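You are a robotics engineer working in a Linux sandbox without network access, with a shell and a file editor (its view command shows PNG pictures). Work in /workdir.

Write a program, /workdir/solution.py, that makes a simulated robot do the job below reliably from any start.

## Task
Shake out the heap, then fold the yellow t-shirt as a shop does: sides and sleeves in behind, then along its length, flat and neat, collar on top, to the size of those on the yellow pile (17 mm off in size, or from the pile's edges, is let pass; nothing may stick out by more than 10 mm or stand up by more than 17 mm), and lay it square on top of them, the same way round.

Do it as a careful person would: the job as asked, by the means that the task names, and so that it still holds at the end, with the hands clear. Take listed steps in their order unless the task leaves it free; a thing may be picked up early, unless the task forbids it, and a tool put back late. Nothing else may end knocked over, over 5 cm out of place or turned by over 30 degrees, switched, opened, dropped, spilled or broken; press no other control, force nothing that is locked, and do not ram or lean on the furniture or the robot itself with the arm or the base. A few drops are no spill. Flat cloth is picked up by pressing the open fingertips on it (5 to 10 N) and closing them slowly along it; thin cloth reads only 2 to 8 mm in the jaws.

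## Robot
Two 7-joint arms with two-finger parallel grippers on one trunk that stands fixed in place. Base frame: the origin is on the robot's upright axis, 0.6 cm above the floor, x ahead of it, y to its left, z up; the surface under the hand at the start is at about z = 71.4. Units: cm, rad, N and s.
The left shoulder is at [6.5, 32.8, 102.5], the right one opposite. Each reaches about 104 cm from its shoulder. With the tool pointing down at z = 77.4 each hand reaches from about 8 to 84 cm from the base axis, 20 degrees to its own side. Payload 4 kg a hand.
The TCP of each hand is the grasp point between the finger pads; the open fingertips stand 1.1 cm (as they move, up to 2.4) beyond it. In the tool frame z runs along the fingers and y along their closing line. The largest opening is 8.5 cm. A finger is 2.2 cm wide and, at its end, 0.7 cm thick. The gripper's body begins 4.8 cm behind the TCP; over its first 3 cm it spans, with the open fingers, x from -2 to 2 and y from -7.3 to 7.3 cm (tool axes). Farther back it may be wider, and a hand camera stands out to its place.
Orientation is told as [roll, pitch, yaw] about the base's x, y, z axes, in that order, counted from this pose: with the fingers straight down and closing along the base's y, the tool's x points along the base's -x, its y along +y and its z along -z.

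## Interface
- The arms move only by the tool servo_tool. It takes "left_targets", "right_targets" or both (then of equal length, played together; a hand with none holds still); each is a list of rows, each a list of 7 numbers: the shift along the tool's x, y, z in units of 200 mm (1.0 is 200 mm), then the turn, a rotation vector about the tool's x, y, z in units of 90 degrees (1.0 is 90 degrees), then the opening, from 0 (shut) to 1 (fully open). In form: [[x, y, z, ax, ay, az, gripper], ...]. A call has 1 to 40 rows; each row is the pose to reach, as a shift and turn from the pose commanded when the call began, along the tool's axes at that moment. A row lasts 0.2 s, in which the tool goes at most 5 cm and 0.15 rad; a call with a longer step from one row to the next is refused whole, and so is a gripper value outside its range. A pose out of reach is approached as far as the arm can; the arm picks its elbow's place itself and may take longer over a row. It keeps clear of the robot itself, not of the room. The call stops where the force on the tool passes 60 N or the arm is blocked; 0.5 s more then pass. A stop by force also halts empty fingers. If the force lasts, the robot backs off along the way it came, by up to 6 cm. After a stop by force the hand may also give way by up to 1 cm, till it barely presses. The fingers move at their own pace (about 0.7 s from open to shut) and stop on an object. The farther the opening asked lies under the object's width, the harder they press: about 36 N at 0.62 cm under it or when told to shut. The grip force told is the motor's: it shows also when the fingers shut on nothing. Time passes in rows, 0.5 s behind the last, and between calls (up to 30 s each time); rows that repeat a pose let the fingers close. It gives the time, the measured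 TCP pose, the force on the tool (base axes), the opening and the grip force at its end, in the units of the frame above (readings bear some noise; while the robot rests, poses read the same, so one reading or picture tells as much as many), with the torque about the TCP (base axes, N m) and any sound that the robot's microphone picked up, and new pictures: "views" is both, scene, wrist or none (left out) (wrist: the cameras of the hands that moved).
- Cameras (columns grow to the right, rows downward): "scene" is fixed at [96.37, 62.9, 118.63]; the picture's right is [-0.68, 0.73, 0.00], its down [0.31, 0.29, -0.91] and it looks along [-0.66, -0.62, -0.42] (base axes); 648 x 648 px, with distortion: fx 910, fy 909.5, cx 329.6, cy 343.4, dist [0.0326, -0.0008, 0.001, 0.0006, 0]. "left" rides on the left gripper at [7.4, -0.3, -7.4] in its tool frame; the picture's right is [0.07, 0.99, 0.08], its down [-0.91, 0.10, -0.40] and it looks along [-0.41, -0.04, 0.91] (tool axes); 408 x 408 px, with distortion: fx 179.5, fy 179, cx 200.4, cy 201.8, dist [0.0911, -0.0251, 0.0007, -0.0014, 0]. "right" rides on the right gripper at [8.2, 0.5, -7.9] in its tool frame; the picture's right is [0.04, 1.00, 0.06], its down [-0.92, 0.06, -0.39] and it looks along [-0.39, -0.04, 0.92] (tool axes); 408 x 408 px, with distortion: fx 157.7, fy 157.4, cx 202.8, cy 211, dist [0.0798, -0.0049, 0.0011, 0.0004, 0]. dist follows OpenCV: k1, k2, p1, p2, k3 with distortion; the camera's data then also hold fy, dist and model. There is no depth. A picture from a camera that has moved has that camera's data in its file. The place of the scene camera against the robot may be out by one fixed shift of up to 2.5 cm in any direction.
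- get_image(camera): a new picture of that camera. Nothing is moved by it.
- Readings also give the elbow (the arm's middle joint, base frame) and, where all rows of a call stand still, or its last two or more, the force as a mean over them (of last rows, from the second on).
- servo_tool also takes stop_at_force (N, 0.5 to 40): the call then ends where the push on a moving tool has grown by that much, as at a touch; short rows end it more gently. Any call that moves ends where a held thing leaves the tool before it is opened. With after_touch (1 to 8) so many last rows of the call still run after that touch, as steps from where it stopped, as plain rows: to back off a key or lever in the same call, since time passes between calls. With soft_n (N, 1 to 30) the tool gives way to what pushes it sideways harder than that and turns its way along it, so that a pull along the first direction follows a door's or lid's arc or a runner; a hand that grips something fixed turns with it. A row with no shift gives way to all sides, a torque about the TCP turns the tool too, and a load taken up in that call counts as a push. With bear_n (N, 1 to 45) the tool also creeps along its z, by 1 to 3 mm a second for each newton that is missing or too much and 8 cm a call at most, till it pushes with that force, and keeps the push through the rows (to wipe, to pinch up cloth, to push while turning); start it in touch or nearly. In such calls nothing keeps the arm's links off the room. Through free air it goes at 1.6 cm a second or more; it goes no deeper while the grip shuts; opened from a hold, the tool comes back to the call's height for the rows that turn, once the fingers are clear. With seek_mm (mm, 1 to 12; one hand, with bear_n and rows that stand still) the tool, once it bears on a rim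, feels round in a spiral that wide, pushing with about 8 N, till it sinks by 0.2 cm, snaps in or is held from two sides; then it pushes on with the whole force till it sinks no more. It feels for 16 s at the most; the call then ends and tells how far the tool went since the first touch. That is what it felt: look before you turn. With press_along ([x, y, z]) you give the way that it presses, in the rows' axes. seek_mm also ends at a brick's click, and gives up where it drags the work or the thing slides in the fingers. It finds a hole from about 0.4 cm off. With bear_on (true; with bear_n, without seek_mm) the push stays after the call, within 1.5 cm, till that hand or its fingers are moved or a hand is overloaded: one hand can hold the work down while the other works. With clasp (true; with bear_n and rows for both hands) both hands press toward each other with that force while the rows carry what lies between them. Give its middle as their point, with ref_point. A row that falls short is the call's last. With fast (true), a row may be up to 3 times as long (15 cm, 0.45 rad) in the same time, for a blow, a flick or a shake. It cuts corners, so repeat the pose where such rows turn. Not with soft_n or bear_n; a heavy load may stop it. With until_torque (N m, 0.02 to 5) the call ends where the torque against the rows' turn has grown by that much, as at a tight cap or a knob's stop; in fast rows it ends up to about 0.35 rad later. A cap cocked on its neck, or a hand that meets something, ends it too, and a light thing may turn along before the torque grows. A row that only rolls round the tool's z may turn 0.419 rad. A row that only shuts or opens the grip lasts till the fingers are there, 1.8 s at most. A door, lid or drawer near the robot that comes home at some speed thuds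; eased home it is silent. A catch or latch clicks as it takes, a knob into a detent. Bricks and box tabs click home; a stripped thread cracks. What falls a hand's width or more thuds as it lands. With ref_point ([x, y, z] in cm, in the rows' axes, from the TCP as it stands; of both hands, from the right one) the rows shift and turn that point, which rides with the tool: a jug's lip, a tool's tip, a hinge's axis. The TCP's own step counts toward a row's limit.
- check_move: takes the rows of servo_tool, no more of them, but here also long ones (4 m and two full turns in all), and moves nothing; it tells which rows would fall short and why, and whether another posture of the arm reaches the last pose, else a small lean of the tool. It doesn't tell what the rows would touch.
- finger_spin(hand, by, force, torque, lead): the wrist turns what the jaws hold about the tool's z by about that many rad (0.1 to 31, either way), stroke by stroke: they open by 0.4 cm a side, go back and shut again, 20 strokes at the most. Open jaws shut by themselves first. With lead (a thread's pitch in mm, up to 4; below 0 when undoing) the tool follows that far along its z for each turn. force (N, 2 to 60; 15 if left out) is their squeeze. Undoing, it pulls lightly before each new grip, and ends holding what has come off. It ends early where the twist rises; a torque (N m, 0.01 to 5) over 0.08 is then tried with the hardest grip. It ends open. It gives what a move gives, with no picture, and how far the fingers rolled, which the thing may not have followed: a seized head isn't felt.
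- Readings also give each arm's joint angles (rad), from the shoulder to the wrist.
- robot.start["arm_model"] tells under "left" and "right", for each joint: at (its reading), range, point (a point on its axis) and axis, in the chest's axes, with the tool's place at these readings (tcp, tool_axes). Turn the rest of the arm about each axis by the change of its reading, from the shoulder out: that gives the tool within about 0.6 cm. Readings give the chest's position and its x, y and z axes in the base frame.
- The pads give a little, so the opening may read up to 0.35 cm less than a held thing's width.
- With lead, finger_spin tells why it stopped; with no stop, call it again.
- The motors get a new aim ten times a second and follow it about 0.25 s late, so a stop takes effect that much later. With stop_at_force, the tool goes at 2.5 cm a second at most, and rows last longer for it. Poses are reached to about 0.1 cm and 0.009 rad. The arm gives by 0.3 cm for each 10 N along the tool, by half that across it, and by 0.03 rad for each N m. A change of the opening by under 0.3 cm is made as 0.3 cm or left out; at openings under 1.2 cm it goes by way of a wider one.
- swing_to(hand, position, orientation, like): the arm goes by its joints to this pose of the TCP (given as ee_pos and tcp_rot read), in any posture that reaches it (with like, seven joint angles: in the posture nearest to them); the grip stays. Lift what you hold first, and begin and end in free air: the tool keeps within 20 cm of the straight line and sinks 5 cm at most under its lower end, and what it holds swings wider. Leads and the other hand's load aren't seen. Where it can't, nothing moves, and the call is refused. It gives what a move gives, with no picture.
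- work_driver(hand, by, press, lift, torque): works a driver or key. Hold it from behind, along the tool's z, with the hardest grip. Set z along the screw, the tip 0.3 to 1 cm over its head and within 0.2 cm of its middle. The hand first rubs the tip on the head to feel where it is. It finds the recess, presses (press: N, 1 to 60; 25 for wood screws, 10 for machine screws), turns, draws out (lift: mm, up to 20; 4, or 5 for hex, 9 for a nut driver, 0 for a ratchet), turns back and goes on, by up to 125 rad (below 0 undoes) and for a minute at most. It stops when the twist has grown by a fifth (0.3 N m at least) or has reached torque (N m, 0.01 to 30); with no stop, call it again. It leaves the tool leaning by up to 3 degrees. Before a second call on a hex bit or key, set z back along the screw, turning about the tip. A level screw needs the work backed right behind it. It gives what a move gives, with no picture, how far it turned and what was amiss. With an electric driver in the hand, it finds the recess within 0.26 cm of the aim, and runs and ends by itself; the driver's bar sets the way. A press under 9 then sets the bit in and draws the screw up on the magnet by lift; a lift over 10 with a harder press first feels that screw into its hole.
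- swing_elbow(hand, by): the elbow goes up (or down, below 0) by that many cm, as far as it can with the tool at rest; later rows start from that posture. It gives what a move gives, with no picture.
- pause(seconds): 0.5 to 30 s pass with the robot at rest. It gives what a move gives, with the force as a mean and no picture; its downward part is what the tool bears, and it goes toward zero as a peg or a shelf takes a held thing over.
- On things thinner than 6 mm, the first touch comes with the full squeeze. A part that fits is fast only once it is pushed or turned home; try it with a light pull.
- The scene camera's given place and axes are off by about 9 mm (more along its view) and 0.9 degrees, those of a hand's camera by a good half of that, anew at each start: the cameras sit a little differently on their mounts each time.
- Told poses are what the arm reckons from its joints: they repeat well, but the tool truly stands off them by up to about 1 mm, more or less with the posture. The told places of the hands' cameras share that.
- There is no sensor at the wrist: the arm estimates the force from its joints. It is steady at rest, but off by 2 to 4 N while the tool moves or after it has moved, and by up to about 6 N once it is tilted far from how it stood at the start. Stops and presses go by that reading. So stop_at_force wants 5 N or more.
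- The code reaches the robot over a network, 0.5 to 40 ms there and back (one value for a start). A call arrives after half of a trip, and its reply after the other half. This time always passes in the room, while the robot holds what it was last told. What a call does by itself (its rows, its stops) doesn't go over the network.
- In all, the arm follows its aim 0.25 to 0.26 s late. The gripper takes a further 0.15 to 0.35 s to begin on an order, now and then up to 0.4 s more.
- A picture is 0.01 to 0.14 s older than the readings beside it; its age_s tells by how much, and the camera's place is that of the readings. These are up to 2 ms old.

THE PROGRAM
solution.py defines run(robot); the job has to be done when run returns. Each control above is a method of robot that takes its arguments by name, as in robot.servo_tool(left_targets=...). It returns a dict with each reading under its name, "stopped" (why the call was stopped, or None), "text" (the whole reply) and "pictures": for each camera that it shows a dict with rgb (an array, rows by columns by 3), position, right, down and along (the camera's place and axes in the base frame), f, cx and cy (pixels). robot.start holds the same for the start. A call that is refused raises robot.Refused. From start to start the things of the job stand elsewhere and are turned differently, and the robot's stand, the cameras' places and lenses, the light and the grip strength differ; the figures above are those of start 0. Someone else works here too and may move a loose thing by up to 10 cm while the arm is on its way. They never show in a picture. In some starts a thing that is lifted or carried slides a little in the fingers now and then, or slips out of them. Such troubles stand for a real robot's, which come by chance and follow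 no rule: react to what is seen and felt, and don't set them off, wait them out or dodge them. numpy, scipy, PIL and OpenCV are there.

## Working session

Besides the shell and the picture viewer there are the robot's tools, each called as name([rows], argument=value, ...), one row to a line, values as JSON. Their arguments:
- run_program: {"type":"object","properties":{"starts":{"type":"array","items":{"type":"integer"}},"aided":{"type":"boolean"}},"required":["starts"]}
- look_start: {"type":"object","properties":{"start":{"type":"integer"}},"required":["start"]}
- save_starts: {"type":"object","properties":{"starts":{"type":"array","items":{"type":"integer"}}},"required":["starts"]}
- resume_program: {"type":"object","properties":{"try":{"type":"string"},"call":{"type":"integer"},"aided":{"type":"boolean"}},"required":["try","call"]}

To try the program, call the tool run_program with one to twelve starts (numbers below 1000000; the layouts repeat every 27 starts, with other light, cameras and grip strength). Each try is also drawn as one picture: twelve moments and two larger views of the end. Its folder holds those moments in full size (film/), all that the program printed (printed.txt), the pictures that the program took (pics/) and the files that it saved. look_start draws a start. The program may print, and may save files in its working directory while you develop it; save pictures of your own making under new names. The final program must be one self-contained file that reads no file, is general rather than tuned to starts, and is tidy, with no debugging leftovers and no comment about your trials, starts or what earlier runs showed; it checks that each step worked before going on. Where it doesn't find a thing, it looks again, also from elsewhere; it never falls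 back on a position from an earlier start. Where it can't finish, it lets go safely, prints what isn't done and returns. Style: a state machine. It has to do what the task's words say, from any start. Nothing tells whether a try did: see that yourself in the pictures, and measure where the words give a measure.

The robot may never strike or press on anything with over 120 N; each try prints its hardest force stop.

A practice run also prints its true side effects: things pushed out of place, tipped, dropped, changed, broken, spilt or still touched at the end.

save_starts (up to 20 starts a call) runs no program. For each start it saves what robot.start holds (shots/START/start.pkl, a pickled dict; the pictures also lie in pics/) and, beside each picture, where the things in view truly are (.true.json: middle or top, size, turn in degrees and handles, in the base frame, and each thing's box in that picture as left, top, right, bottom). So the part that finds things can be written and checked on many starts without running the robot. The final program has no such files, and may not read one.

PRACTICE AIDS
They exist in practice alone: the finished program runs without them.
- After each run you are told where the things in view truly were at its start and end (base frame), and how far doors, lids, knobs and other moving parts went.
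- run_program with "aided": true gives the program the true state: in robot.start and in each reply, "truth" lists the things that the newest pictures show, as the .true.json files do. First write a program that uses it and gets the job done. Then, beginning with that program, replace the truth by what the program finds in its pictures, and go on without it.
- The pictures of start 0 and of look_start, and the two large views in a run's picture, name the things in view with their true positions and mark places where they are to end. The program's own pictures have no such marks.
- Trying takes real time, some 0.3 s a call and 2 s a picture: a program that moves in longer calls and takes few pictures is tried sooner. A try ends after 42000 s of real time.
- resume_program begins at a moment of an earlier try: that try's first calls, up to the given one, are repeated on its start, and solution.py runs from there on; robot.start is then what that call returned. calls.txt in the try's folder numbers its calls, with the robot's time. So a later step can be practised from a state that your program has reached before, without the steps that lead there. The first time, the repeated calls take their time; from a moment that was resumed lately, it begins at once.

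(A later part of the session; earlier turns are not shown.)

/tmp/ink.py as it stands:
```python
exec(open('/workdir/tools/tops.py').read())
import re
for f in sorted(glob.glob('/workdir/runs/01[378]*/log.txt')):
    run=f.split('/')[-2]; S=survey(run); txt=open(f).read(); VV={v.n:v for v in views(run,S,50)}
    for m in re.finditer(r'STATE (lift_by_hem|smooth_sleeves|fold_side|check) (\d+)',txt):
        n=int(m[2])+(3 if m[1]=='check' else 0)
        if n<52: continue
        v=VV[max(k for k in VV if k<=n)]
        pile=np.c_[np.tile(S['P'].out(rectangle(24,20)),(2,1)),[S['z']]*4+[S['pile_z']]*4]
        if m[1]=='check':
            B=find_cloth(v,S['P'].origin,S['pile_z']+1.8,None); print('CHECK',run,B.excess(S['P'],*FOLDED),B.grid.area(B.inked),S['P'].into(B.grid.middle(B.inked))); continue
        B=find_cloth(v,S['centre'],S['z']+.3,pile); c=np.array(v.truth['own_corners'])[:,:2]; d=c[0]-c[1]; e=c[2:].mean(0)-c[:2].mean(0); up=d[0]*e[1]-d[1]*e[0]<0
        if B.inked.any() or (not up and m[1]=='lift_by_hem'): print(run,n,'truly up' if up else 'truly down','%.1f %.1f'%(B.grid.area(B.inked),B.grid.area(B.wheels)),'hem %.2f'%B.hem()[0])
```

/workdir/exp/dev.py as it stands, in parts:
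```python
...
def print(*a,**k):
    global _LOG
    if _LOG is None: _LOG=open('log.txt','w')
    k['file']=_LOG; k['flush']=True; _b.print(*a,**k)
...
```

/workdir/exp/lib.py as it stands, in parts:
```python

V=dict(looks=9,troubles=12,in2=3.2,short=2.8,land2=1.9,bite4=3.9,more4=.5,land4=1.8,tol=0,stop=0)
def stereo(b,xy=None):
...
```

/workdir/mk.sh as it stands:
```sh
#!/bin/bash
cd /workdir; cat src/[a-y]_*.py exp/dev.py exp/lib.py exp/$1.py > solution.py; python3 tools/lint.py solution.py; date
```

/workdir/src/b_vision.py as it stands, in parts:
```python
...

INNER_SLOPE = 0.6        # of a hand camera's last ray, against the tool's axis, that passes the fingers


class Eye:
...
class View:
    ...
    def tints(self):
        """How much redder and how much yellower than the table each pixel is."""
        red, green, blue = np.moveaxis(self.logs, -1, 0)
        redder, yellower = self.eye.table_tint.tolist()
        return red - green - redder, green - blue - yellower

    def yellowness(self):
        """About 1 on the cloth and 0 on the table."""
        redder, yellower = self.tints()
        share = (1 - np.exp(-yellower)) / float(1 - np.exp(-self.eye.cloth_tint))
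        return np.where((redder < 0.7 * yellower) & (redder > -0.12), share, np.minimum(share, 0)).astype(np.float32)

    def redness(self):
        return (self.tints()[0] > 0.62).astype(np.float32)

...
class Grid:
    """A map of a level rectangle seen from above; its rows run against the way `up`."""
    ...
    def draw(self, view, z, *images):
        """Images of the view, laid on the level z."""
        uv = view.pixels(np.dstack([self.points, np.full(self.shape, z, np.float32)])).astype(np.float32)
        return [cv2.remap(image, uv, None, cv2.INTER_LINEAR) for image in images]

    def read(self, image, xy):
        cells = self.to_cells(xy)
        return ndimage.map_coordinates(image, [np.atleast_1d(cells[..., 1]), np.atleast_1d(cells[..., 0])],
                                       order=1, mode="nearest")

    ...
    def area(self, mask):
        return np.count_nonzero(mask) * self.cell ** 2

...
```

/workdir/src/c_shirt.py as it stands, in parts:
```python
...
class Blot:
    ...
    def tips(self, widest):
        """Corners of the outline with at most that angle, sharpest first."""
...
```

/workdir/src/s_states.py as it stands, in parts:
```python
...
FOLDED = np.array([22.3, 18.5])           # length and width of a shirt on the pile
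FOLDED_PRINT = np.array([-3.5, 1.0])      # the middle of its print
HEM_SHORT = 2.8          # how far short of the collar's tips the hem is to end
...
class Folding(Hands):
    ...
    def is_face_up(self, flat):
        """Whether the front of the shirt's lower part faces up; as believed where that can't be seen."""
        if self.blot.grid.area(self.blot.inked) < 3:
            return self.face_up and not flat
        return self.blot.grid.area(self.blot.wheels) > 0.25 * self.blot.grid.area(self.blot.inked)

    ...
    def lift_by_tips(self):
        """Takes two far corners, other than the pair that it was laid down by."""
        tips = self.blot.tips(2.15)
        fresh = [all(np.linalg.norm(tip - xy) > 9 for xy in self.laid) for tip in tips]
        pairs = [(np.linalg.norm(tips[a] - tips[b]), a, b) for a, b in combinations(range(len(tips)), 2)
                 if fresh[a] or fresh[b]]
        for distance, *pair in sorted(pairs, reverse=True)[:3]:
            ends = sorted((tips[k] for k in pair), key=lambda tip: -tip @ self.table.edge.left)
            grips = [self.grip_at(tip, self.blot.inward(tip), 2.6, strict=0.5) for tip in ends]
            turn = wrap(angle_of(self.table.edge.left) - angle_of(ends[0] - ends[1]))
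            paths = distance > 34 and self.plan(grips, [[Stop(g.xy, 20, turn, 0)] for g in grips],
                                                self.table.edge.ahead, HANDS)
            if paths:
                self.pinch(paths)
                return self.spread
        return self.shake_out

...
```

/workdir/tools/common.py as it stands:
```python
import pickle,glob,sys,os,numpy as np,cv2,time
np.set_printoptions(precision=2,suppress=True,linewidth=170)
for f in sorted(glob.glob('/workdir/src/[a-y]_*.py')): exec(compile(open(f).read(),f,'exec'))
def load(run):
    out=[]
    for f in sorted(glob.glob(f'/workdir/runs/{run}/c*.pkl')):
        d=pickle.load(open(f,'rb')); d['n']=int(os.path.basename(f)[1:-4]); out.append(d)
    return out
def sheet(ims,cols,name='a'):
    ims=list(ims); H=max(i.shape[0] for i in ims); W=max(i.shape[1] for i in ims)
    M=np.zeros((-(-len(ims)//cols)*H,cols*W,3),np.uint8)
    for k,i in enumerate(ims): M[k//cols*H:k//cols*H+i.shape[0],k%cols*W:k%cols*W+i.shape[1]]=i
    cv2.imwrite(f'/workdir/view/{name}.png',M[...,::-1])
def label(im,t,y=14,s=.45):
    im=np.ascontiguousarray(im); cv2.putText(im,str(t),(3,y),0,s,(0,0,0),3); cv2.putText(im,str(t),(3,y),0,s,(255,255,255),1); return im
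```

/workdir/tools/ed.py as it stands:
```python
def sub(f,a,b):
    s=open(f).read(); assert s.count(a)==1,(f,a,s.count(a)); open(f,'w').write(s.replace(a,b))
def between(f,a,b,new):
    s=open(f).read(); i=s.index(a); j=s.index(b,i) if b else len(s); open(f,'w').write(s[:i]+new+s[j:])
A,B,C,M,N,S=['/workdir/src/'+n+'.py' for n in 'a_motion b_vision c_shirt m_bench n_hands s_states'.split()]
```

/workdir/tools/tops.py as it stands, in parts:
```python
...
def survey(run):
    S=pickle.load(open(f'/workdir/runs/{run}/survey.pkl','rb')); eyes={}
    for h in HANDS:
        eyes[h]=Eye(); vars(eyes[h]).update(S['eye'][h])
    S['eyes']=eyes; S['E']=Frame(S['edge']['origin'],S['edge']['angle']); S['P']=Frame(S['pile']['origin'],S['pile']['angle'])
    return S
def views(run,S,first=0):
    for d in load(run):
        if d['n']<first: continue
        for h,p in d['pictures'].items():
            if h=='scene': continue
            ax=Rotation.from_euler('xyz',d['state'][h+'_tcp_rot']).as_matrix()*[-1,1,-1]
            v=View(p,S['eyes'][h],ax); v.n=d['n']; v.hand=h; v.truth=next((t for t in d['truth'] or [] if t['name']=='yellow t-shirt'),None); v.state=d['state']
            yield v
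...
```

```bash
cd /workdir && cat tools/tops.py && cat > /tmp/col.py <<'E'
exec(open('/workdir/tools/tops.py').read())
# per camera: tints of cloth, red, wheels, from pile pictures
for f in sorted(glob.glob('/workdir/runs/01[38]*/survey.pkl')):
    run=f.split('/')[-2]; S=survey(run)
    best={}
    for v in views(run,S,0):
        if v.n>50: break
        d=np.linalg.norm(v.position-np.r_[S['P'].origin,S['pile_z']])
        if d<40: best[id(v.eye)]=v
    for v in best.values():
        g=Grid(S['P'].origin,(18,15),.15,S['P'].angle)
        r,y=v.tints(); r,y,gr=g.draw(v,S['pile_z'],r,y,v.logs[...,1])
        cl=(y>.8*v.eye.cloth_tint)&(r<.45); red=r>.5*(np.percentile(r,99)+np.median(r[cl]))
        dk=(gr<np.median(gr[cl])-.6)&(r<.3)
        print(run,'tint %.2f cloth r %.2f | red r %.2f y %.2f g %.2f area %.1f| dark r %.2f y %.2f g %.2f area %.1f'%(v.eye.cloth_tint,np.median(r[cl]),np.median(r[red]),np.median(y[red]),np.median(gr[red])-np.median(gr[cl]),g.area(red),np.median(r[dk]),np.median(y[dk]),np.median(gr[dk])-np.median(gr[cl]),g.area(dk)))
E
python3 /tmp/col.py
```

```text
exec(open('/workdir/tools/common.py').read())
def survey(run):
    S=pickle.load(open(f'/workdir/runs/{run}/survey.pkl','rb')); eyes={}
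    for h in HANDS:
        eyes[h]=Eye(); vars(eyes[h]).update(S['eye'][h])
    S['eyes']=eyes; S['E']=Frame(S['edge']['origin'],S['edge']['angle']); S['P']=Frame(S['pile']['origin'],S['pile']['angle'])
    return S
def views(run,S,first=0):
    for d in load(run):
        if d['n']<first: continue
        for h,p in d['pictures'].items():
            if h=='scene': continue
            ax=Rotation.from_euler('xyz',d['state'][h+'_tcp_rot']).as_matrix()*[-1,1,-1]
            v=View(p,S['eyes'][h],ax); v.n=d['n']; v.hand=h; v.truth=next((t for t in d['truth'] or [] if t['name']=='yellow t-shirt'),None); v.state=d['state']
            yield v
def top(v,S,size=(56,64),cell=.2,centre=None,dz=.5,up=None):
    G=Grid(S['centre'] if centre is None else centre,size,cell,S['E'].angle if up is None else up)
    im,=G.draw(v,S['z']+dz,v.rgb); im=np.ascontiguousarray(im)
    g=im[im.sum(2)>0].mean(); im=np.clip(im*(125/g),0,255).astype('u1')
    return G,im
def marks(G,im,v):
    if v.truth:
        for k,c in enumerate(v.truth['own_corners']+[v.truth['neck']]):
            cv2.circle(im,tuple(np.round(G.to_cells(c[:2])).astype(int)),3,[(255,0,0),(255,0,255),(0,0,255),(0,255,255),(0,255,0)][k],1)
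013_start0 tint 0.93 cloth r 0.22 | red r 0.98 y 0.38 g -0.75 area 24.9| dark r 0.13 y 0.25 g -0.85 area 19.9
013_start0 tint 0.82 cloth r 0.20 | red r 0.88 y 0.33 g -0.66 area 25.7| dark r 0.13 y 0.24 g -0.83 area 21.3
013_start1 tint 0.60 cloth r 0.25 | red r 0.91 y 0.02 g -0.69 area 26.1| dark r 0.15 y 0.14 g -0.79 area 21.1
013_start1 tint 0.91 cloth r 0.26 | red r 1.06 y 0.21 g -0.78 area 25.5| dark r 0.16 y 0.23 g -0.84 area 20.5
013_start12 tint 0.82 cloth r 0.22 | red r 0.94 y 0.35 g -0.64 area 25.5| dark r 0.15 y 0.20 g -0.79 area 20.3
013_start12 tint 0.86 cloth r 0.19 | red r 0.92 y 0.50 g -0.70 area 25.7| dark r 0.11 y 0.23 g -0.86 area 29.5
013_start14 tint 1.22 cloth r 0.26 | red r 1.08 y 0.68 g -0.70 area 24.1| dark r 0.16 y 0.30 g -0.77 area 17.5
013_start14 tint 1.21 cloth r 0.24 | red r 1.05 y 0.77 g -0.75 area 26.0| dark r 0.15 y 0.30 g -0.84 area 21.4
013_start2 tint 0.94 cloth r 0.27 | red r 1.08 y 0.22 g -0.72 area 26.3| dark r 0.17 y 0.23 g -0.80 area 24.7
013_start2 tint 1.29 cloth r 0.29 | red r 1.20 y 0.38 g -0.82 area 24.0| dark r 0.18 y 0.29 g -0.83 area 17.1
013_start20 tint 0.93 cloth r 0.21 | red r 0.98 y 0.33 g -0.69 area 25.6| dark r 0.11 y 0.21 g -0.87 area 32.5
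013_start20 tint 1.16 cloth r 0.26 | red r 1.17 y 0.26 g -0.81 area 26.1| dark r 0.16 y 0.26 g -0.80 area 20.6
013_start21 tint 1.18 cloth r 0.27 | red r 1.13 y 0.42 g -0.76 area 25.1| dark r 0.15 y 0.27 g -0.83 area 20.0
013_start21 tint 1.19 cloth r 0.20 | red r 0.98 y 0.75 g -0.73 area 25.1| dark r 0.13 y 0.30 g -0.83 area 18.9
013_start26 tint 0.84 cloth r 0.28 | red r 1.10 y 0.03 g -0.71 area 25.9| dark r 0.13 y 0.17 g -0.69 area 18.3
013_start26 tint 0.68 cloth r 0.26 | red r 0.99 y -0.06 g -0.69 area 25.2| dark r 0.13 y 0.14 g -0.71 area 19.5
013_start3 tint 1.06 cloth r 0.28 | red r 1.09 y 0.49 g -0.67 area 25.1| dark r 0.17 y 0.23 g -0.71 area 18.2
013_start3 tint 0.97 cloth r 0.26 | red r 1.06 y 0.43 g -0.71 area 25.7| dark r 0.17 y 0.20 g -0.80 area 20.6
013_start4 tint 0.84 cloth r 0.20 | red r 0.90 y 0.41 g -0.59 area 25.3| dark r 0.13 y 0.21 g -0.74 area 19.6
013_start4 tint 0.98 cloth r 0.25 | red r 1.05 y 0.32 g -0.68 area 25.7| dark r 0.16 y 0.23 g -0.67 area 17.4
013_start8 tint 0.80 cloth r 0.17 | red r 0.83 y 0.43 g -0.62 area 25.6| dark r 0.11 y 0.21 g -0.81 area 20.5
013_start8 tint 0.89 cloth r 0.14 | red r 0.81 y 0.64 g -0.64 area 26.3| dark r 0.10 y 0.24 g -0.82 area 21.8
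013_start9 tint 1.09 cloth r 0.21 | red r 1.05 y 0.54 g -0.75 area 25.6| dark r 0.12 y 0.19 g -0.81 area 20.2
013_start9 tint 1.22 cloth r 0.24 | red r 1.12 y 0.53 g -0.80 area 25.4| dark r 0.14 y 0.22 g -0.81 area 19.3
018_start0 tint 0.94 cloth r 0.22 | red r 0.98 y 0.38 g -0.74 area 24.8| dark r 0.13 y 0.26 g -0.85 area 19.9
018_start0 tint 0.82 cloth r 0.20 | red r 0.89 y 0.34 g -0.67 area 25.8| dark r 0.14 y 0.25 g -0.84 area 20.9
018_start1 tint 0.61 cloth r 0.25 | red r 0.92 y 0.02 g -0.70 area 25.8| dark r 0.15 y 0.14 g -0.80 area 21.0
018_start1 tint 0.91 cloth r 0.26 | red r 1.05 y 0.20 g -0.77 area 25.4| dark r 0.17 y 0.23 g -0.83 area 20.2
018_start10 tint 1.14 cloth r 0.17 | red r 0.93 y 1.05 g -0.66 area 26.1| dark r 0.11 y 0.26 g -0.85 area 35.9
018_start10 tint 1.37 cloth r 0.20 | red r 1.02 y 1.27 g -0.74 area 25.5| dark r 0.14 y 0.33 g -0.83 area 19.2
018_start13 tint 0.84 cloth r 0.20 | red r 0.88 y 0.46 g -0.60 area 25.5| dark r 0.11 y 0.24 g -0.77 area 20.0
018_start13 tint 0.85 cloth r 0.17 | red r 0.82 y 0.63 g -0.65 area 25.7| dark r 0.11 y 0.26 g -0.85 area 22.5
018_start14 tint 1.22 cloth r 0.26 | red r 1.08 y 0.68 g -0.70 area 24.0| dark r 0.16 y 0.30 g -0.76 area 17.4
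018_start14 tint 1.21 cloth r 0.24 | red r 1.05 y 0.78 g -0.75 area 25.9| dark r 0.15 y 0.30 g -0.84 area 21.3
018_start17 tint 0.88 cloth r 0.22 | red r 1.00 y 0.30 g -0.70 area 24.9| dark r 0.13 y 0.20 g -0.72 area 20.2
018_start17 tint 1.06 cloth r 0.21 | red r 1.01 y 0.52 g -0.73 area 25.6| dark r 0.13 y 0.23 g -0.77 area 19.9
018_start20 tint 0.93 cloth r 0.21 | red r 0.99 y 0.33 g -0.70 area 25.6| dark r 0.11 y 0.21 g -0.87 area 32.7
018_start20 tint 1.17 cloth r 0.26 | red r 1.18 y 0.26 g -0.81 area 26.1| dark r 0.16 y 0.26 g -0.79 area 20.4
018_start21 tint 1.18 cloth r 0.27 | red r 1.13 y 0.43 g -0.78 area 25.2| dark r 0.15 y 0.26 g -0.83 area 19.9
018_start21 tint 1.19 cloth r 0.20 | red r 0.98 y 0.75 g -0.74 area 25.1| dark r 0.13 y 0.30 g -0.83 area 18.8
018_start3 tint 1.06 cloth r 0.28 | red r 1.09 y 0.49 g -0.66 area 25.5| dark r 0.18 y 0.23 g -0.71 area 18.5
018_start3 tint 0.97 cloth r 0.26 | red r 1.06 y 0.44 g -0.71 area 25.6| dark r 0.17 y 0.20 g -0.79 area 20.4
018_start5 tint 0.76 cloth r 0.29 | red r 1.08 y -0.02 g -0.77 area 25.8| dark r 0.00 y 0.00 g -4.58 area 50.6
018_start5 tint 0.84 cloth r 0.30 | red r 1.13 y -0.02 g -0.80 area 25.4| dark r 0.16 y 0.20 g -0.79 area 20.7
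018_start6 tint 0.84 cloth r 0.26 | red r 1.05 y 0.09 g -0.69 area 25.1| dark r 0.16 y 0.21 g -0.73 area 18.6
018_start6 tint 0.84 cloth r 0.24 | red r 1.01 y 0.16 g -0.69 area 25.0| dark r 0.14 y 0.23 g -0.77 area 18.8
018_start7 tint 1.53 cloth r 0.16 | red r 0.94 y 1.91 g -0.67 area 24.8| dark r 0.12 y 0.40 g -0.81 area 16.9
018_start7 tint 1.25 cloth r 0.17 | red r 0.94 y 1.05 g -0.69 area 25.8| dark r 0.12 y 0.32 g -0.84 area 19.3
```

```bash
cd /workdir && cat > /tmp/e.py <<'E'
exec(open('/workdir/tools/ed.py').read())
sub(B,"""        return np.where((redder < 0.7 * yellower) & (redder > -0.12), share, np.minimum(share, 0)).astype(np.float32)""",
"""        hue = (redder < np.minimum(0.7 * yellower, RED)) & (redder > -0.12)
        return np.where(hue, share, np.minimum(share, 0)).astype(np.float32)""")
sub(B,"self.tints()[0] > 0.62","self.tints()[0] > RED")
sub(B,"that passes the fingers\n","that passes the fingers\nRED = 0.55               # log(red / green) over the table's that parts the print's red from the cloth\n")
sub(S,"return self.blot.grid.area(self.blot.wheels) > 0.25 * self.blot.grid.area(self.blot.inked)","return self.blot.grid.area(self.blot.wheels) > 1.5")
sub(S,"np.array([-3.5, 1.0])","np.array([-4.5, 0.8])")
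sub(S,"self.blot.tips(2.15)","self.blot.tips(2.5)")
E
python3 /tmp/e.py; python3 /tmp/ink.py
```

```text
013_start12 97 truly down 0.0 0.0 hem 0.82
013_start12 114 truly up 49.8 6.7 hem 1.00
013_start12 131 truly down 0.0 0.0 hem 0.85
013_start12 209 truly down 9.0 0.0 hem 1.00
013_start26 140 truly down 59.0 7.2 hem 0.79
013_start26 159 truly down 13.7 0.0 hem 1.00
013_start26 176 truly down 0.0 0.0 hem 1.00
CHECK 013_start26 1.3133903090767731 67.60000000000001 [-5.34  0.72]
013_start3 98 truly up 52.0 4.7 hem 0.84
013_start3 115 truly up 53.4 8.2 hem 0.99
CHECK 013_start3 1.7634194821574773 58.84000000000001 [-0.02  0.03]
013_start4 100 truly down 0.0 0.0 hem 0.75
013_start9 170 truly up 54.9 5.4 hem 0.84
CHECK 017_start2 0.721759602659823 63.44000000000001 [-5.35  0.46]
CHECK 018_start10 0.6352942545331643 55.360000000000014 [-4.28  1.15]
018_start13 192 truly down 0.0 0.0 hem 0.78
018_start13 209 truly up 43.2 4.7 hem 1.00
018_start13 225 truly down 0.0 0.0 hem 0.84
018_start14 145 truly up 36.5 5.9 hem 1.00
018_start17 151 truly down 5.8 0.0 hem 0.81
018_start21 146 truly down 0.0 0.0 hem 0.80
018_start21 172 truly down 0.0 0.0 hem 0.73
018_start21 218 truly up 17.4 2.6 hem 0.81
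018_start3 122 truly up 9.0 4.0 hem 1.00
018_start5 105 truly up 8.3 1.6 hem 1.00
018_start5 123 truly up 61.6 7.9 hem 0.99
018_start5 207 truly up 16.2 3.5 hem 1.00
018_start5 223 truly up 50.6 10.7 hem 0.99
018_start6 100 truly up 30.2 6.3 hem 0.99
CHECK 018_start6 2.105716673427189 61.360000000000014 [-4.    0.39]
018_start7 200 truly down 0.0 0.0 hem 1.00
018_start7 217 truly up 49.2 6.2 hem 1.00
```

```bash
cd /workdir && sed -i 's/self.blot.wheels) > 1.5/self.blot.wheels) > 0.8/' src/s_states.py && cat tools/mock.py && ./mk.sh f2 && (time OMP_NUM_THREADS=1 python3 tools/mock.py 7 6 > /tmp/m1.txt 2>&1 & OMP_NUM_THREADS=1 python3 tools/mock.py 5 13 > /tmp/m2.txt 2>&1; wait); tail -20 /tmp/m1.txt /tmp/m2.txt
```

```text
"""Kinematic stand-in for the robot with a flat drawn scene; only for finding slips in the code."""
import pickle,json,sys,os,runpy,numpy as np,cv2,time
from scipy.spatial.transform import Rotation as Rot
def hd(a): return np.array([np.cos(a),np.sin(a)])
def tf(o,a,P): return np.array(o[:2])+np.array(P,float)@np.array([hd(a),hd(a+np.pi/2)])
def rect(l,w): return np.array([[1,1],[1,-1],[-1,-1],[-1,1]])*[l/2,w/2]
HALF=[(0,0),(0,15.85),(25.8,15.85),(25,20.2),(32.6,24.5),(40,13.4),(43.5,5.2),(42.4,0)]
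TEE=np.array(HALF+[(x,-y) for x,y in HALF[-2:0:-1]])-[21.5,0]
class Mock:
    class Refused(Exception): pass
    def __init__(s,start,S):
        s.S=S; s.start=d=pickle.load(open(f'/workdir/shots/{start}/start.pkl','rb'))
        L=json.load(open('/workdir/tools/layouts.json'))[str(start%27)]; s.L=L; s.z=L['z']
        s.p={h:np.array(d[h+'_ee_pos']) for h in('left','right')}; s.R={h:Rot.from_euler('xyz',d[h+'_tcp_rot']).as_matrix()*[-1,1,-1] for h in s.p}; s.g={h:1. for h in s.p}
        s.t=0; s.arm={h:S['Arm'](d['arm_model'][h],np.array(d['chest position'])) for h in s.p}
        s.cloth=[tf(L['heap'],0,[hd(a)*(9+2*np.sin(3*a)) for a in np.arange(0,6.2,.3)])]; s.corners=s.cloth[0][:4]; s.face=None; s.on_release=None; s.rays={}; s.warn=[]
    def flat(s,o,a,face=False):
        s.cloth=[tf(o,a,TEE)]; s.corners=s.cloth[0][[1,-1,-4,4]]; s.face=(tf(o,a,[9,0]),a) if face else None
    def reply(s,**k):
        o=dict(stopped=None,text='',time=round(s.t,1),pictures={})
        d=s.p['left']-s.p['right']; T=max(0,np.linalg.norm(d)-40)*2*(s.g['left']+s.g['right']<.02)
        for h in s.p:
            o[h+'_ee_pos']=s.p[h].round(2).tolist(); o[h+'_tcp_rot']=Rot.from_matrix(s.R[h]*[-1,1,-1]).as_euler('xyz').round(3).tolist()
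            o[h+'_contact_force']=((1 if h=='right' else -1)*T*d/np.linalg.norm(d)).round(1).tolist(); o[h+'_opening']=round(max(.3,s.g[h]*8.5),2); o[h+'_grasp_force']=0; o[h+'_joint angles']=[0]*7
        return o
    def aspose(s,h):
        m=object.__new__(s.S['Motion']); m.reading=s.reply(); m.arm=s.arm; return m,m.measured(h)
    def servo_tool(s,**k):
        R={h:np.array(k[h+'_targets']) for h in s.p if h+'_targets' in k}; n={len(r) for r in R.values()}; assert len(n)==1 and 1<=min(n)<=40
        json.dumps(k); f=3 if k.get('fast') else 1; p0=dict(s.p); R0=dict(s.R)
        for i in range(min(n)):
            for h,r in R.items():
                p=p0[h]+R0[h]@r[i,:3]*20; Q=R0[h]@Rot.from_rotvec(r[i,3:6]*np.pi/2).as_matrix()
                if np.linalg.norm(p-s.p[h])>5*f or Rot.from_matrix(Q.T@s.R[h]).magnitude()>.15*f or not 0<=r[i,6]<=1: s.p=p0; s.R=R0; s.warn.append('REFUSED step'); raise s.Refused('step too long')
                if s.g[h]<.01 and r[i,6]>.1 and s.on_release: s.on_release(s,h)
                s.p[h],s.R[h],s.g[h]=p,Q,r[i,6]
            P={h:s.aspose(h)[1] for h in s.p}; m=s.aspose('left')[0]; m.at=P
            for h in R:
                q=s.arm[h].joints(P[h]); W=np.linalg.norm(s.p[h]-31*s.R[h][:,2]-s.arm[h].shoulder)
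                if (q is None and not 25<W<73.3) or (q is not None and (np.abs(q)>s.arm[h].limits+.02).any()): s.warn.append(f'reach {h} t={s.t:.1f} {P[h].round(2)} {W:.1f} {q}')
                if P[h][2]<s.z-1: s.warn.append(f'low {h} {P[h]}')
            if m.clearance(P)<0: s.warn.append(f'clash t={s.t:.1f} {m.clearance(P):.1f}')
            s.t+=.2
        if 'bear_n' in k:
            for h in R:
                P=s.aspose(h)[1]; dz=s.S['fingertips'](P)[:,2].min()-s.z
                if dz<3: s.p[h]=s.p[h]-s.R[h][:,2]*dz/s.R[h][2,2]
        s.t+=.5; return s.reply()
    def swing_to(s,hand,position,orientation,like=None):
        s.p[hand]=np.array(position); s.R[hand]=Rot.from_euler('xyz',orientation).as_matrix()*[-1,1,-1]; s.t+=5; return s.reply()
    def pause(s,seconds): s.t+=seconds; return s.reply()
    def get_image(s,camera):
        h=camera; p=dict(s.start['pictures'][h]); R0=Rot.from_euler('xyz',s.start[h+'_tcp_rot']).as_matrix()*[-1,1,-1]; M=s.R[h]@R0.T
        p['position']=s.p[h]+M@(p['position']-s.start[h+'_ee_pos'])
        for a in('right','down','along'): p[a]=M@p[a]
        K=np.array([[p['f'],0,p['cx']],[0,p['fy'],p['cy']],[0,0,1]])
        if h not in s.rays: s.rays[h]=cv2.undistortPoints(np.indices((408,408))[::-1].reshape(2,-1).T[:,None].astype('f8').copy(),K,p['dist']).reshape(408,408,2)
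        r=s.rays[h][...,:1]*p['right']+s.rays[h][...,1:]*p['down']+p['along']; L=s.L
        im=np.zeros((408,408,3),'f4')+(150,110,90)
        def layer(z,shapes):
            T=np.zeros((1100,1600,4),'u1')
            for P,c in shapes: cv2.fillPoly(T,[np.round(((np.array(P)+[0,110])*7)[:,::-1]*8).astype('i4')],(*c,255),shift=3)
            X=p['position']+r*((z-p['position'][2])/np.minimum(r[...,2:],-1e-3))
            o=cv2.remap(cv2.blur(T,(3,3)),((X[...,1]+110)*7).astype('f4'),(X[...,0]*7).astype('f4'),cv2.INTER_LINEAR).astype('f4')
            im[:]=im*(1-o[...,3:]/255)+o[...,:3]
        C=lambda c,r:[np.array(c)+r*hd(a) for a in np.arange(0,6.28,.2)]
        def prt(o,a): return [(tf(o,a,P),c) for P,c in((rect(3.5,4.3)+(-.5,2.35),(190,50,40)),(rect(2.8,6.5)+(-3.7,-2),(190,50,40)),(C((-5,3),2.8),(50,45,40)),(C((-6.1,-3.6),1.9),(50,45,40)),(C((-5,3),1.3),(200,200,195)),(C((-6.1,-3.6),.75),(200,200,195)),(rect(2.1,2.7)+(-.5,2.35),(190,200,210)))]
        Y=(175,140,55); E=L['edge']
        layer(s.z,[(tf(E,E[2],rect(70,124)+(35,0)),(125,125,125)),(tf(L['tray'],E[2],rect(28.4,27.4)),(110,70,55)),(tf(L['tray'],E[2],rect(16,26)+(36,-24)),(220,190,180))])
        layer(s.z+.5,[(P,Y) for P in s.cloth]+(prt(*s.face) if s.face else []))
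        pl=L['pile']; layer(s.z+3.7,[(tf(pl,pl[2],rect(21.4,18)),Y)]+prt(pl,pl[2]))
        p['rgb']=np.clip(im+np.random.randn(408,408,3),0,255).astype('u1')
        c3=np.c_[s.corners,[s.z]*4].round(1).tolist()
        return dict(stopped=None,text='taken',pictures={h:p},truth=[dict(name='yellow t-shirt',own_corners=c3,neck=c3[0],lies_open=0,top_z=0,centre=c3[0])])
    def state(s,b,name):
        last=getattr(s,'last',None); s.last=name; s.trace=getattr(s,'trace',[])+[name]; a=s.L['edge'][2]
        tips={h:(s.p[h]+2.4*s.R[h][:,2])[:2] for h in s.p}; mid=(tips['left']+tips['right'])/2
        if last=='spread':
            T=TEE.copy(); T[:,0]=np.minimum(T[:,0],10); s.cloth=[tf(mid-9*hd(a),a,T)]; s.face=None; s.lifts=0
        if last=='lift_by_hem' and name=='sort_out':
            d=b.laid[0]-b.laid[1]; an=np.arctan2(d[1],d[0])+np.pi/2; mid=(b.laid[0]+b.laid[1])/2
            if hd(an)@(b.centre-mid)<0: an+=np.pi
            s.lifts+=1; s.pose=(mid+19.9*hd(an),an); s.flat(*s.pose,face=s.lifts==1); s.T=TEE.copy()
        def later(T):
            s.T=T
            def rel(s,h): s.cloth=[tf(*s.pose,s.T)]
            s.on_release=rel
        s.on_release=None
        if name.endswith('_side'):
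            T=s.T.copy(); k=1 if 'first' in name else -1; T[T[:,1]==13.4*k,0]=20.1; T[:,1]=k*np.minimum(k*T[:,1],9.1); later(T)
            if k>0:
                p0=s.pose
                def rel(s,h): s.pose=(p0[0]+0*hd(p0[1]+np.pi/2),p0[1]); s.cloth=[tf(*s.pose,s.T)]
                s.on_release=rel
        if name=='fold_length':
            T=s.T.copy(); T[:,0]=np.maximum(T[:,0],-.2); later(T)
        if name=='draw_from_edge': later(s.T-[6,0])
        if name=='check': s.cloth=[]
def one(st):
    d=f'/tmp/mock/{st}'; os.system(f'rm -rf {d}'); os.makedirs(d); os.chdir(d); os.environ['START']=str(st)
    S=runpy.run_path('/workdir/solution.py'); m=Mock(st,S); t0=time.time()
    try: S['run'](m)
    except Exception as e:
        import traceback; m.warn.insert(0,traceback.format_exc()[-330:])
    L=open('log.txt').read().split('\n')
    return ' '.join([str(st),'t=%.0f cpu=%.0f'%(m.t,time.time()-t0),m.trace[-1],str(len(m.trace))]+[l[5:12] if l[0]=='P' else l[5:13] if l[:5]=='SIDE ' else l for l in L if l.startswith(('PLAN','SIDE sl')) or (': ' in l and l[0]!=' ')])[:250]+''.join('\n    '+w[:700] for w in m.warn[::max(1,len(m.warn)//2)][:3])
if __name__=='__main__':
    import multiprocessing as mp
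    with mp.Pool(min(os.cpu_count(),8)) as P:
        for r in P.imap(one,list(map(int,sys.argv[1:]))): print(r,flush=True)
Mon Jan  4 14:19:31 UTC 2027
real	0m25.689s
user	0m24.173s
sys	0m0.905s
tail: option used in invalid context -- 2
```

```bash
cd /workdir && cat /tmp/m1.txt /tmp/m2.txt; OMP_NUM_THREADS=1 python3 tools/mock.py $(seq 0 26)
```

```text
7 t=263 cpu=25 finish 18 0.47 20 0.86 20 1.60 20 0.83 20 0.68 20 1.49 20 1.28 20 0.15 0  0.50 20
6 t=265 cpu=24 finish 18 0.48 20 0.94 20 2.30 20 0.94 20 0.79 20 1.87 20 1.67 20 0.15 0  0.51 20
5 t=262 cpu=24 finish 18 0.46 20 1.02 20 8.06 20 1.01 20 0.49 20 1.01 20 4.72 20 0.12 0  0.66 20
    reach right t=145.7 [50.33 -9.03 91.8  -0.72  0.68  0.21  0.3 ] 32.9 [ 0.64  0.28  0.    2.26  1.88  0.23 -3.17]
13 t=265 cpu=25 finish 18 0.45 20 0.52 20 1.80 20 0.52 20 0.47 20 1.65 20 1.32 20 0.13 0  0.64 20
0 t=261 cpu=13 finish 18 0.47 20 1.36 20 1.14 20 1.25 20 1.03 20 1.27 20 1.22 20 0.15 0  0.50 20
1 t=258 cpu=12 finish 18 0.46 20 0.73 20 1.91 20 0.73 20 0.85 20 1.07 20 1.27 20 0.14 0  0.49 20
2 t=266 cpu=12 finish 18 0.46 20 0.52 20 2.29 20 0.52 20 0.47 20 2.05 20 1.51 20 0.13 0  0.49 20
3 t=262 cpu=12 finish 18 0.46 20 0.70 20 1.31 20 0.70 20 0.72 20 1.35 20 1.24 20 0.14 0  0.62 20
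4 t=264 cpu=12 finish 18 0.46 20 0.52 20 1.89 20 0.52 20 0.51 20 2.01 20 1.44 20 0.14 0  0.65 20
5 t=264 cpu=12 finish 18 0.46 20 1.02 20 8.06 20 1.02 20 0.49 20 1.01 20 4.91 20 0.12 0  0.66 20
    reach right t=145.7 [50.08 -9.46 91.79 -0.72  0.67  0.2   0.3 ] 32.7 [ 0.64  0.27  0.    2.26  1.84  0.23 -3.13]
6 t=265 cpu=12 finish 18 0.48 20 0.94 20 2.30 20 0.94 20 0.79 20 1.90 20 1.67 20 0.15 0  0.51 20
7 t=264 cpu=12 finish 18 0.47 20 0.86 20 1.57 20 0.86 20 0.70 20 1.85 20 1.28 20 0.15 0  0.50 20
8 t=267 cpu=12 finish 18 0.47 20 0.59 20 2.17 20 0.59 20 0.54 20 1.87 20 1.64 20 0.14 0  0.50 20
9 t=259 cpu=12 finish 18 0.45 20 0.67 20 0.86 20 0.67 20 0.56 20 1.51 20 1.02 20 0.14 0  0.49 20
10 t=261 cpu=12 finish 18 0.47 20 0.69 20 1.68 20 0.69 20 0.69 20 1.83 20 1.36 20 0.15 0  0.65 20
11 t=264 cpu=12 finish 18 0.45 20 0.59 20 0.92 20 0.59 20 0.59 20 1.93 20 0.94 20 0.14 0  0.49 20
12 t=262 cpu=11 finish 18 0.47 20 0.53 20 2.93 20 0.53 20 0.46 20 1.96 20 2.17 20 0.14 0  0.50 20
13 t=266 cpu=12 finish 18 0.45 20 0.52 20 1.80 20 0.52 20 0.48 20 1.59 20 1.32 20 0.13 0  0.64 20
14 t=264 cpu=12 finish 18 0.46 20 0.59 20 1.91 20 0.53 20 0.57 20 1.82 20 1.51 20 0.14 0  0.50 20
15 t=264 cpu=11 finish 18 0.46 20 0.51 20 2.69 20 0.52 20 0.39 20 1.86 20 1.65 20 0.13 0  0.48 20
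16 t=260 cpu=12 finish 18 0.46 20 0.95 20 0.85 20 0.95 20 0.80 20 1.38 20 0.98 20 0.14 0  0.49 20
17 t=265 cpu=12 finish 18 0.44 20 0.59 20 1.48 20 0.59 20 0.75 20 1.41 20 0.98 20 0.13 0  0.49 20
18 t=263 cpu=12 finish 18 0.46 20 0.51 20 2.18 20 0.51 20 0.44 20 1.81 20 1.47 20 0.13 0  0.49 20
    reach right t=75.2 [56.15 30.8  72.84  0.18  0.29  0.09  1.39] 73.3 None
    reach right t=75.4 [56.15 30.8  72.84  0.18  0.29  0.09  0.3 ] 73.3 None
19 t=266 cpu=12 finish 18 0.46 20 0.92 20 1.30 20 0.91 20 0.63 20 1.79 20 1.43 20 0.16 0  0.51 20
20 t=268 cpu=11 finish 18 0.46 20 0.52 20 2.78 20 0.52 20 0.45 20 1.85 20 1.87 20 0.13 0  0.49 20
21 t=268 cpu=11 finish 18 0.47 20 0.52 20 2.80 20 0.53 20 0.41 20 2.02 20 2.00 20 0.14 0  0.50 20
22 t=261 cpu=11 finish 18 0.44 20 0.51 20 0.86 20 0.51 20 0.52 20 1.56 20 0.89 20 0.13 0  0.49 20
23 t=259 cpu=12 finish 18 0.46 20 1.12 20 1.44 20 1.12 20 0.58 20 1.66 20 1.29 20 0.15 0  0.50 20
24 t=266 cpu=11 finish 18 0.46 20 1.09 20 1.14 20 1.09 20 0.54 20 2.30 20 1.22 20 0.15 0  0.63 20
25 t=267 cpu=11 finish 18 0.47 20 1.92 20 1.16 20 1.86 20 0.86 20 1.39 20 1.45 20 0.15 0  0.50 20
26 t=265 cpu=11 finish 18 0.46 20 0.76 20 1.37 20 0.72 20 0.84 20 1.04 20 1.24 20 0.14 0  0.59 20
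```

```bash
cd /workdir && sed -i 's/looks=9,/looks=11,/' exp/lib.py && ./mk.sh f2 && mkdir -p old/v19 && cp src/*.py old/v19/
```

```text
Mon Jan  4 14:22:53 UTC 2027
```

run_program(starts=[11,15,16,18,19,22,23,24,25,31,35,36], aided=true)

```text
start 11: the program ran to its end; ended at 595 s after 325 calls; force stops 1, the hardest at 60 N; side effects: none; picture: runs/019_start11/film.png
truly, at the start (base frame, cm): yellow t-shirt middle [59.0, 11.1, 75.3], its own corners (two of the hem, then the upper outer ends) [[60.7, 22.1, 72.5], [59.0, 16.3, 72.5], [61.4, 3.5, 72.5], [49.3, 13.2, 72.5]], the middle of its top edge [61.9, 4.1, 74.1], 22% lying open; folded yellow t-shirt middle [67.0, -21.1, 75.5], turned -94.0 degrees; folded yellow t-shirt middle [66.9, -21.1, 73.3], turned -96.0 degrees; welcome tray middle [58.0, 54.4, 73.5], turned -86.0 degrees
truly, at the end (base frame, cm): yellow t-shirt middle [60.1, 12.0, 75.5], its own corners (two of the hem, then the upper outer ends) [[66.1, 14.8, 80.1], [57.5, 8.1, 73.0], [52.0, 12.2, 72.5], [69.2, 0.9, 73.9]], the middle of its top edge [63.7, 19.5, 72.5], 20% lying open; welcome tray middle [58.0, 54.4, 73.5], turned -86.0 degrees; folded yellow t-shirt middle [64.2, -21.3, 75.5], turned -94.0 degrees

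start 15: the program ran to its end; ended at 862 s after 481 calls; force stops 0; side effects: none; picture: runs/019_start15/film.png
truly, at the start (base frame, cm): yellow t-shirt middle [52.2, 41.7, 74.7], its own corners (two of the hem, then the upper outer ends) [[47.3, 37.4, 72.5], [44.2, 43.8, 72.6], [47.9, 53.3, 73.1], [51.3, 40.2, 72.5]], the middle of its top edge [56.6, 47.2, 75.0], 24% lying open; welcome tray middle [42.7, 74.5, 73.6], turned -76.0 degrees; brandy flask middle [64.7, 74.9, 77.3], turned -59.0 degrees; brandy flask middle [60.6, 81.8, 77.3], turned -76.0 degrees; brandy flask middle [70.2, 78.4, 77.3], turned -44.0 degrees
truly, at the end (base frame, cm): yellow t-shirt middle [68.7, 4.4, 77.9], its own corners (two of the hem, then the upper outer ends) [[78.2, 7.3, 78.8], [78.0, -3.0, 77.6], [70.4, 8.0, 78.6], [69.8, 1.2, 77.0]], the middle of its top edge [79.3, 4.1, 77.9], 27% lying open; welcome tray middle [42.7, 74.5, 73.6], turned -76.0 degrees

start 16: the program ran to its end; ended at 734 s after 409 calls; force stops 0; side effects: none; picture: runs/019_start16/film.png
truly, at the start (base frame, cm): yellow t-shirt middle [64.6, 18.1, 75.3], its own corners (two of the hem, then the upper outer ends) [[56.9, 12.7, 72.8], [64.5, 17.0, 75.7], [68.1, 6.9, 72.7], [60.5, 25.8, 72.7]], the middle of its top edge [73.9, 14.8, 73.2], 20% lying open; welcome tray middle [64.3, 59.0, 73.8], turned -87.0 degrees; brandy flask middle [84.5, 50.5, 77.5], turned -86.0 degrees
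truly, at the end (base frame, cm): yellow t-shirt middle [61.2, 11.5, 72.9], its own corners (two of the hem, then the upper outer ends) [[83.5, 27.9, 74.0], [83.7, -3.4, 73.4], [49.5, -9.3, 74.6], [49.3, 35.3, 73.6]], the middle of its top edge [41.4, 10.8, 72.8], 99% lying open; folded yellow t-shirt middle [58.0, -28.0, 75.7], turned -101.0 degrees; welcome tray middle [64.3, 59.0, 73.8], turned -87.0 degrees; folded yellow t-shirt middle [57.8, -28.1, 73.6], turned -104.0 degrees

start 18: the program ran to its end; ended at 669 s after 368 calls; force stops 0; side effects: none; picture: runs/019_start18/film.png
truly, at the start (base frame, cm): yellow t-shirt middle [55.5, 39.9, 75.6], its own corners (two of the hem, then the upper outer ends) [[48.4, 39.8, 74.2], [51.5, 38.5, 72.8], [60.0, 29.1, 72.8], [49.0, 39.1, 72.8]], the middle of its top edge [59.1, 38.4, 73.1], 20% lying open; folded yellow t-shirt middle [63.6, -1.1, 75.8], turned -66.0 degrees; folded yellow t-shirt middle [63.3, -0.2, 73.7], turned -68.0 degrees
truly, at the end (base frame, cm): yellow t-shirt middle [59.1, 32.3, 76.4], its own corners (two of the hem, then the upper outer ends) [[54.7, 27.9, 72.8], [53.8, 40.3, 72.8], [59.7, 32.0, 83.5], [58.5, 35.2, 73.1]], the middle of its top edge [62.8, 25.8, 73.4], 20% lying open; welcome tray middle [46.3, 72.6, 73.9], turned -77.0 degrees

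start 19: the program ran to its end; ended at 695 s after 378 calls; force stops 0; side effects: none; picture: runs/019_start19/film.png
truly, at the start (base frame, cm): yellow t-shirt middle [68.6, 20.6, 74.6], its own corners (two of the hem, then the upper outer ends) [[65.1, 23.0, 72.3], [68.5, 28.4, 72.4], [76.6, 27.6, 73.3], [70.9, 18.7, 72.3]], the middle of its top edge [71.0, 19.8, 77.6], 22% lying open; folded yellow t-shirt middle [62.7, -18.7, 75.3], turned -99.0 degrees; welcome tray middle [67.7, 54.8, 73.4], turned -98.0 degrees; folded yellow t-shirt middle [62.6, -18.5, 73.2], turned -101.0 degrees
truly, at the end (base frame, cm): yellow t-shirt middle [66.0, 13.9, 72.8], its own corners (two of the hem, then the upper outer ends) [[48.2, 32.1, 72.6], [45.8, 2.7, 73.8], [70.0, -10.2, 76.4], [76.3, 36.1, 74.2]], the middle of its top edge [64.8, 13.7, 72.7], 69% lying open; folded yellow t-shirt middle [62.2, -19.2, 75.3], turned -96.0 degrees; welcome tray middle [67.7, 54.8, 73.4], turned -98.0 degrees; folded yellow t-shirt middle [62.3, -18.8, 73.2], turned -102.0 degrees

start 22: the program ran to its end; ended at 566 s after 341 calls; force stops 0; side effects: none; picture: runs/019_start22/film.png
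truly, at the start (base frame, cm): yellow t-shirt middle [54.9, 18.4, 74.2], its own corners (two of the hem, then the upper outer ends) [[69.0, 19.1, 71.6], [56.6, 18.3, 71.6], [51.1, 17.8, 71.5], [55.9, 12.0, 71.5]], the middle of its top edge [48.0, 12.6, 71.8], 25% lying open; welcome tray middle [54.3, 59.1, 72.6], turned -90.0 degrees; brandy flask middle [77.5, 54.0, 76.3], turned -70.0 degrees; brandy flask middle [76.6, 62.6, 76.3], turned -107.0 degrees; folded yellow t-shirt middle [57.9, -18.8, 74.6], turned -84.0 degrees; folded yellow t-shirt middle [57.9, -18.1, 72.4], turned -86.0 degrees; brandy flask middle [72.9, 74.0, 76.3], turned -138.0 degrees; brandy flask middle [83.5, 62.5, 76.3], turned -89.0 degrees; brandy flask middle [86.0, 56.7, 76.3], turned -85.0 degrees; embroidered towel middle [89.1, 34.3, 73.9], its own corners [[83.5, 36.6, 71.5], [89.3, 24.2, 71.5], [97.7, 28.6, 71.5], [79.2, 46.7, 71.7]], 20% lying open
truly, at the end (base frame, cm): yellow t-shirt middle [56.7, -19.3, 76.8], its own corners (two of the hem, then the upper outer ends) [[65.3, -11.8, 77.0], [67.2, -22.5, 76.7], [57.5, -15.5, 76.5], [59.4, -23.8, 76.7]], the middle of its top edge [67.2, -17.7, 77.1], 27% lying open; welcome tray middle [54.3, 59.1, 72.6], turned -90.0 degrees; folded yellow t-shirt middle [57.9, -18.8, 74.6], turned -84.0 degrees; folded yellow t-shirt middle [57.9, -18.1, 72.4], turned -86.0 degrees

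start 23: the program ran to its end; ended at 612 s after 349 calls; force stops 0; side effects: none; picture: runs/019_start23/film.png
truly, at the start (base frame, cm): yellow t-shirt middle [61.5, 16.7, 75.1], its own corners (two of the hem, then the upper outer ends) [[63.0, 23.8, 72.0], [63.0, 20.3, 72.0], [60.5, 15.1, 72.0], [51.9, 21.6, 72.0]], the middle of its top edge [64.2, 10.3, 72.0], 20% lying open; folded yellow t-shirt middle [55.0, -28.4, 75.0], turned -100.0 degrees; folded yellow t-shirt middle [54.9, -28.1, 72.9], turned -102.0 degrees
truly, at the end (base frame, cm): yellow t-shirt middle [72.5, 12.8, 72.6], its own corners (two of the hem, then the upper outer ends) [[73.9, -11.8, 73.4], [63.4, 10.8, 72.7], [81.6, 35.6, 74.0], [51.2, 4.7, 72.7]], the middle of its top edge [64.7, 27.4, 72.1], 64% lying open; folded yellow t-shirt middle [55.0, -28.4, 75.0], turned -100.0 degrees; folded yellow t-shirt middle [54.9, -28.1, 72.9], turned -102.0 degrees; welcome tray middle [70.7, 53.9, 73.1], turned -104.0 degrees

start 24: the program ran to its end; ended at 846 s after 485 calls; force stops 0; side effects: none; picture: runs/019_start24/film.png
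truly, at the start (base frame, cm): yellow t-shirt middle [69.2, 16.9, 75.6], its own corners (two of the hem, then the upper outer ends) [[64.5, 11.4, 73.0], [68.7, 17.0, 76.0], [73.2, 6.0, 72.9], [63.0, 23.0, 72.9]], the middle of its top edge [75.6, 10.9, 73.2], 19% lying open; welcome tray middle [68.5, 54.9, 74.0], turned -99.0 degrees; folded yellow t-shirt middle [61.9, -22.1, 75.9], turned -69.0 degrees; folded yellow t-shirt middle [61.4, -22.2, 73.8], turned -71.0 degrees
truly, at the end (base frame, cm): yellow t-shirt middle [71.3, 9.1, 74.2], its own corners (two of the hem, then the upper outer ends) [[74.5, -11.2, 73.3], [55.5, 12.0, 73.3], [79.1, 35.5, 73.4], [76.3, -8.5, 74.8]], the middle of its top edge [78.1, 13.2, 73.1], 40% lying open; folded yellow t-shirt middle [61.2, -22.7, 75.9], turned -68.0 degrees; folded yellow t-shirt middle [61.1, -22.4, 73.8], turned -71.0 degrees; welcome tray middle [68.5, 54.9, 74.0], turned -99.0 degrees

start 25: the program ran to its end; ended at 420 s after 252 calls; force stops 0; side effects: none; picture: runs/019_start25/film.png
truly, at the start (base frame, cm): yellow t-shirt middle [67.1, 14.6, 74.7], its own corners (two of the hem, then the upper outer ends) [[68.4, 16.9, 71.7], [67.9, 11.1, 71.7], [63.4, 2.9, 71.8], [62.6, 20.2, 71.7]], the middle of its top edge [64.3, 15.3, 77.0], 19% lying open; folded yellow t-shirt middle [63.1, -31.3, 74.7], turned -109.0 degrees; folded yellow t-shirt middle [63.0, -31.4, 72.6], turned -111.0 degrees; welcome tray middle [69.2, 51.9, 72.8], turned -98.0 degrees
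truly, at the end (base frame, cm): yellow t-shirt middle [62.5, -30.6, 77.1], its own corners (two of the hem, then the upper outer ends) [[72.8, -28.4, 76.4], [69.1, -40.2, 77.1], [64.9, -33.1, 76.2], [70.4, -28.0, 77.3]], the middle of its top edge [71.0, -34.6, 75.9], 26% lying open; folded yellow t-shirt middle [63.1, -31.3, 74.7], turned -109.0 degrees; welcome tray middle [69.2, 51.9, 72.8], turned -98.0 degrees; folded yellow t-shirt middle [63.0, -31.4, 72.6], turned -111.0 degrees

start 31: the program ran to its end; ended at 735 s after 405 calls; force stops 0; side effects: none; picture: runs/019_start31/film.png
truly, at the start (base frame, cm): yellow t-shirt middle [63.8, 26.1, 75.9], its own corners (two of the hem, then the upper outer ends) [[68.8, 27.6, 72.8], [67.6, 30.0, 72.8], [58.3, 21.4, 72.8], [73.1, 25.8, 72.8]], the middle of its top edge [65.1, 25.4, 72.9], 19% lying open; folded yellow t-shirt middle [61.5, -5.5, 75.8], turned -55.0 degrees; folded yellow t-shirt middle [61.1, -5.7, 73.7], turned -58.0 degrees; welcome tray middle [53.1, 69.0, 73.9], turned -84.0 degrees
truly, at the end (base frame, cm): yellow t-shirt middle [56.6, 27.5, 73.3], its own corners (two of the hem, then the upper outer ends) [[74.2, 14.6, 73.6], [43.3, 9.9, 73.5], [35.8, 33.7, 68.3], [78.8, 37.6, 73.2]], the middle of its top edge [54.7, 42.0, 73.1], 70% lying open; welcome tray middle [53.1, 69.0, 73.9], turned -84.0 degrees

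start 35: the program ran to its end; ended at 716 s after 420 calls; force stops 0; side effects: none; picture: runs/019_start35/film.png
truly, at the start (base frame, cm): yellow t-shirt middle [59.7, 27.9, 73.4], its own corners (two of the hem, then the upper outer ends) [[58.2, 37.4, 71.4], [60.9, 33.4, 72.8], [48.8, 34.3, 72.9], [69.1, 21.1, 71.3]], the middle of its top edge [53.9, 35.4, 71.3], 25% lying open; welcome tray middle [55.3, 67.8, 72.4], turned -84.0 degrees; folded yellow t-shirt middle [66.6, -4.4, 74.3], turned -108.0 degrees; folded yellow t-shirt middle [66.3, -3.6, 72.2], turned -111.0 degrees
truly, at the end (base frame, cm): yellow t-shirt middle [63.4, 28.5, 71.7], its own corners (two of the hem, then the upper outer ends) [[45.8, 11.9, 72.7], [41.7, 42.1, 71.7], [70.2, 52.6, 72.7], [75.5, 7.7, 73.2]], the middle of its top edge [63.4, 28.3, 71.8], 70% lying open; welcome tray middle [55.3, 67.8, 72.4], turned -84.0 degrees

start 36: the program ran to its end; ended at 379 s after 228 calls; force stops 0; side effects: none; picture: runs/019_start36/film.png
truly, at the start (base frame, cm): yellow t-shirt middle [64.7, 12.3, 74.5], its own corners (two of the hem, then the upper outer ends) [[62.3, 5.9, 71.8], [65.1, 10.6, 73.3], [71.8, 3.2, 71.8], [58.0, 23.7, 71.8]], the middle of its top edge [72.5, 13.0, 72.0], 24% lying open; welcome tray middle [58.8, 53.5, 72.9], turned -98.0 degrees; folded yellow t-shirt middle [57.9, -26.3, 74.8], turned -104.0 degrees
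truly, at the end (base frame, cm): yellow t-shirt middle [56.6, -25.2, 77.1], its own corners (two of the hem, then the upper outer ends) [[65.6, -26.7, 76.8], [65.4, -32.4, 77.4], [57.4, -27.3, 78.4], [57.4, -23.9, 78.8]], the middle of its top edge [66.1, -28.9, 76.1], 27% lying open; welcome tray middle [58.8, 53.5, 72.9], turned -98.0 degrees; folded yellow t-shirt middle [57.9, -26.3, 74.8], turned -104.0 degrees; folded yellow t-shirt middle [57.8, -26.4, 72.7], turned -106.0 degrees
```

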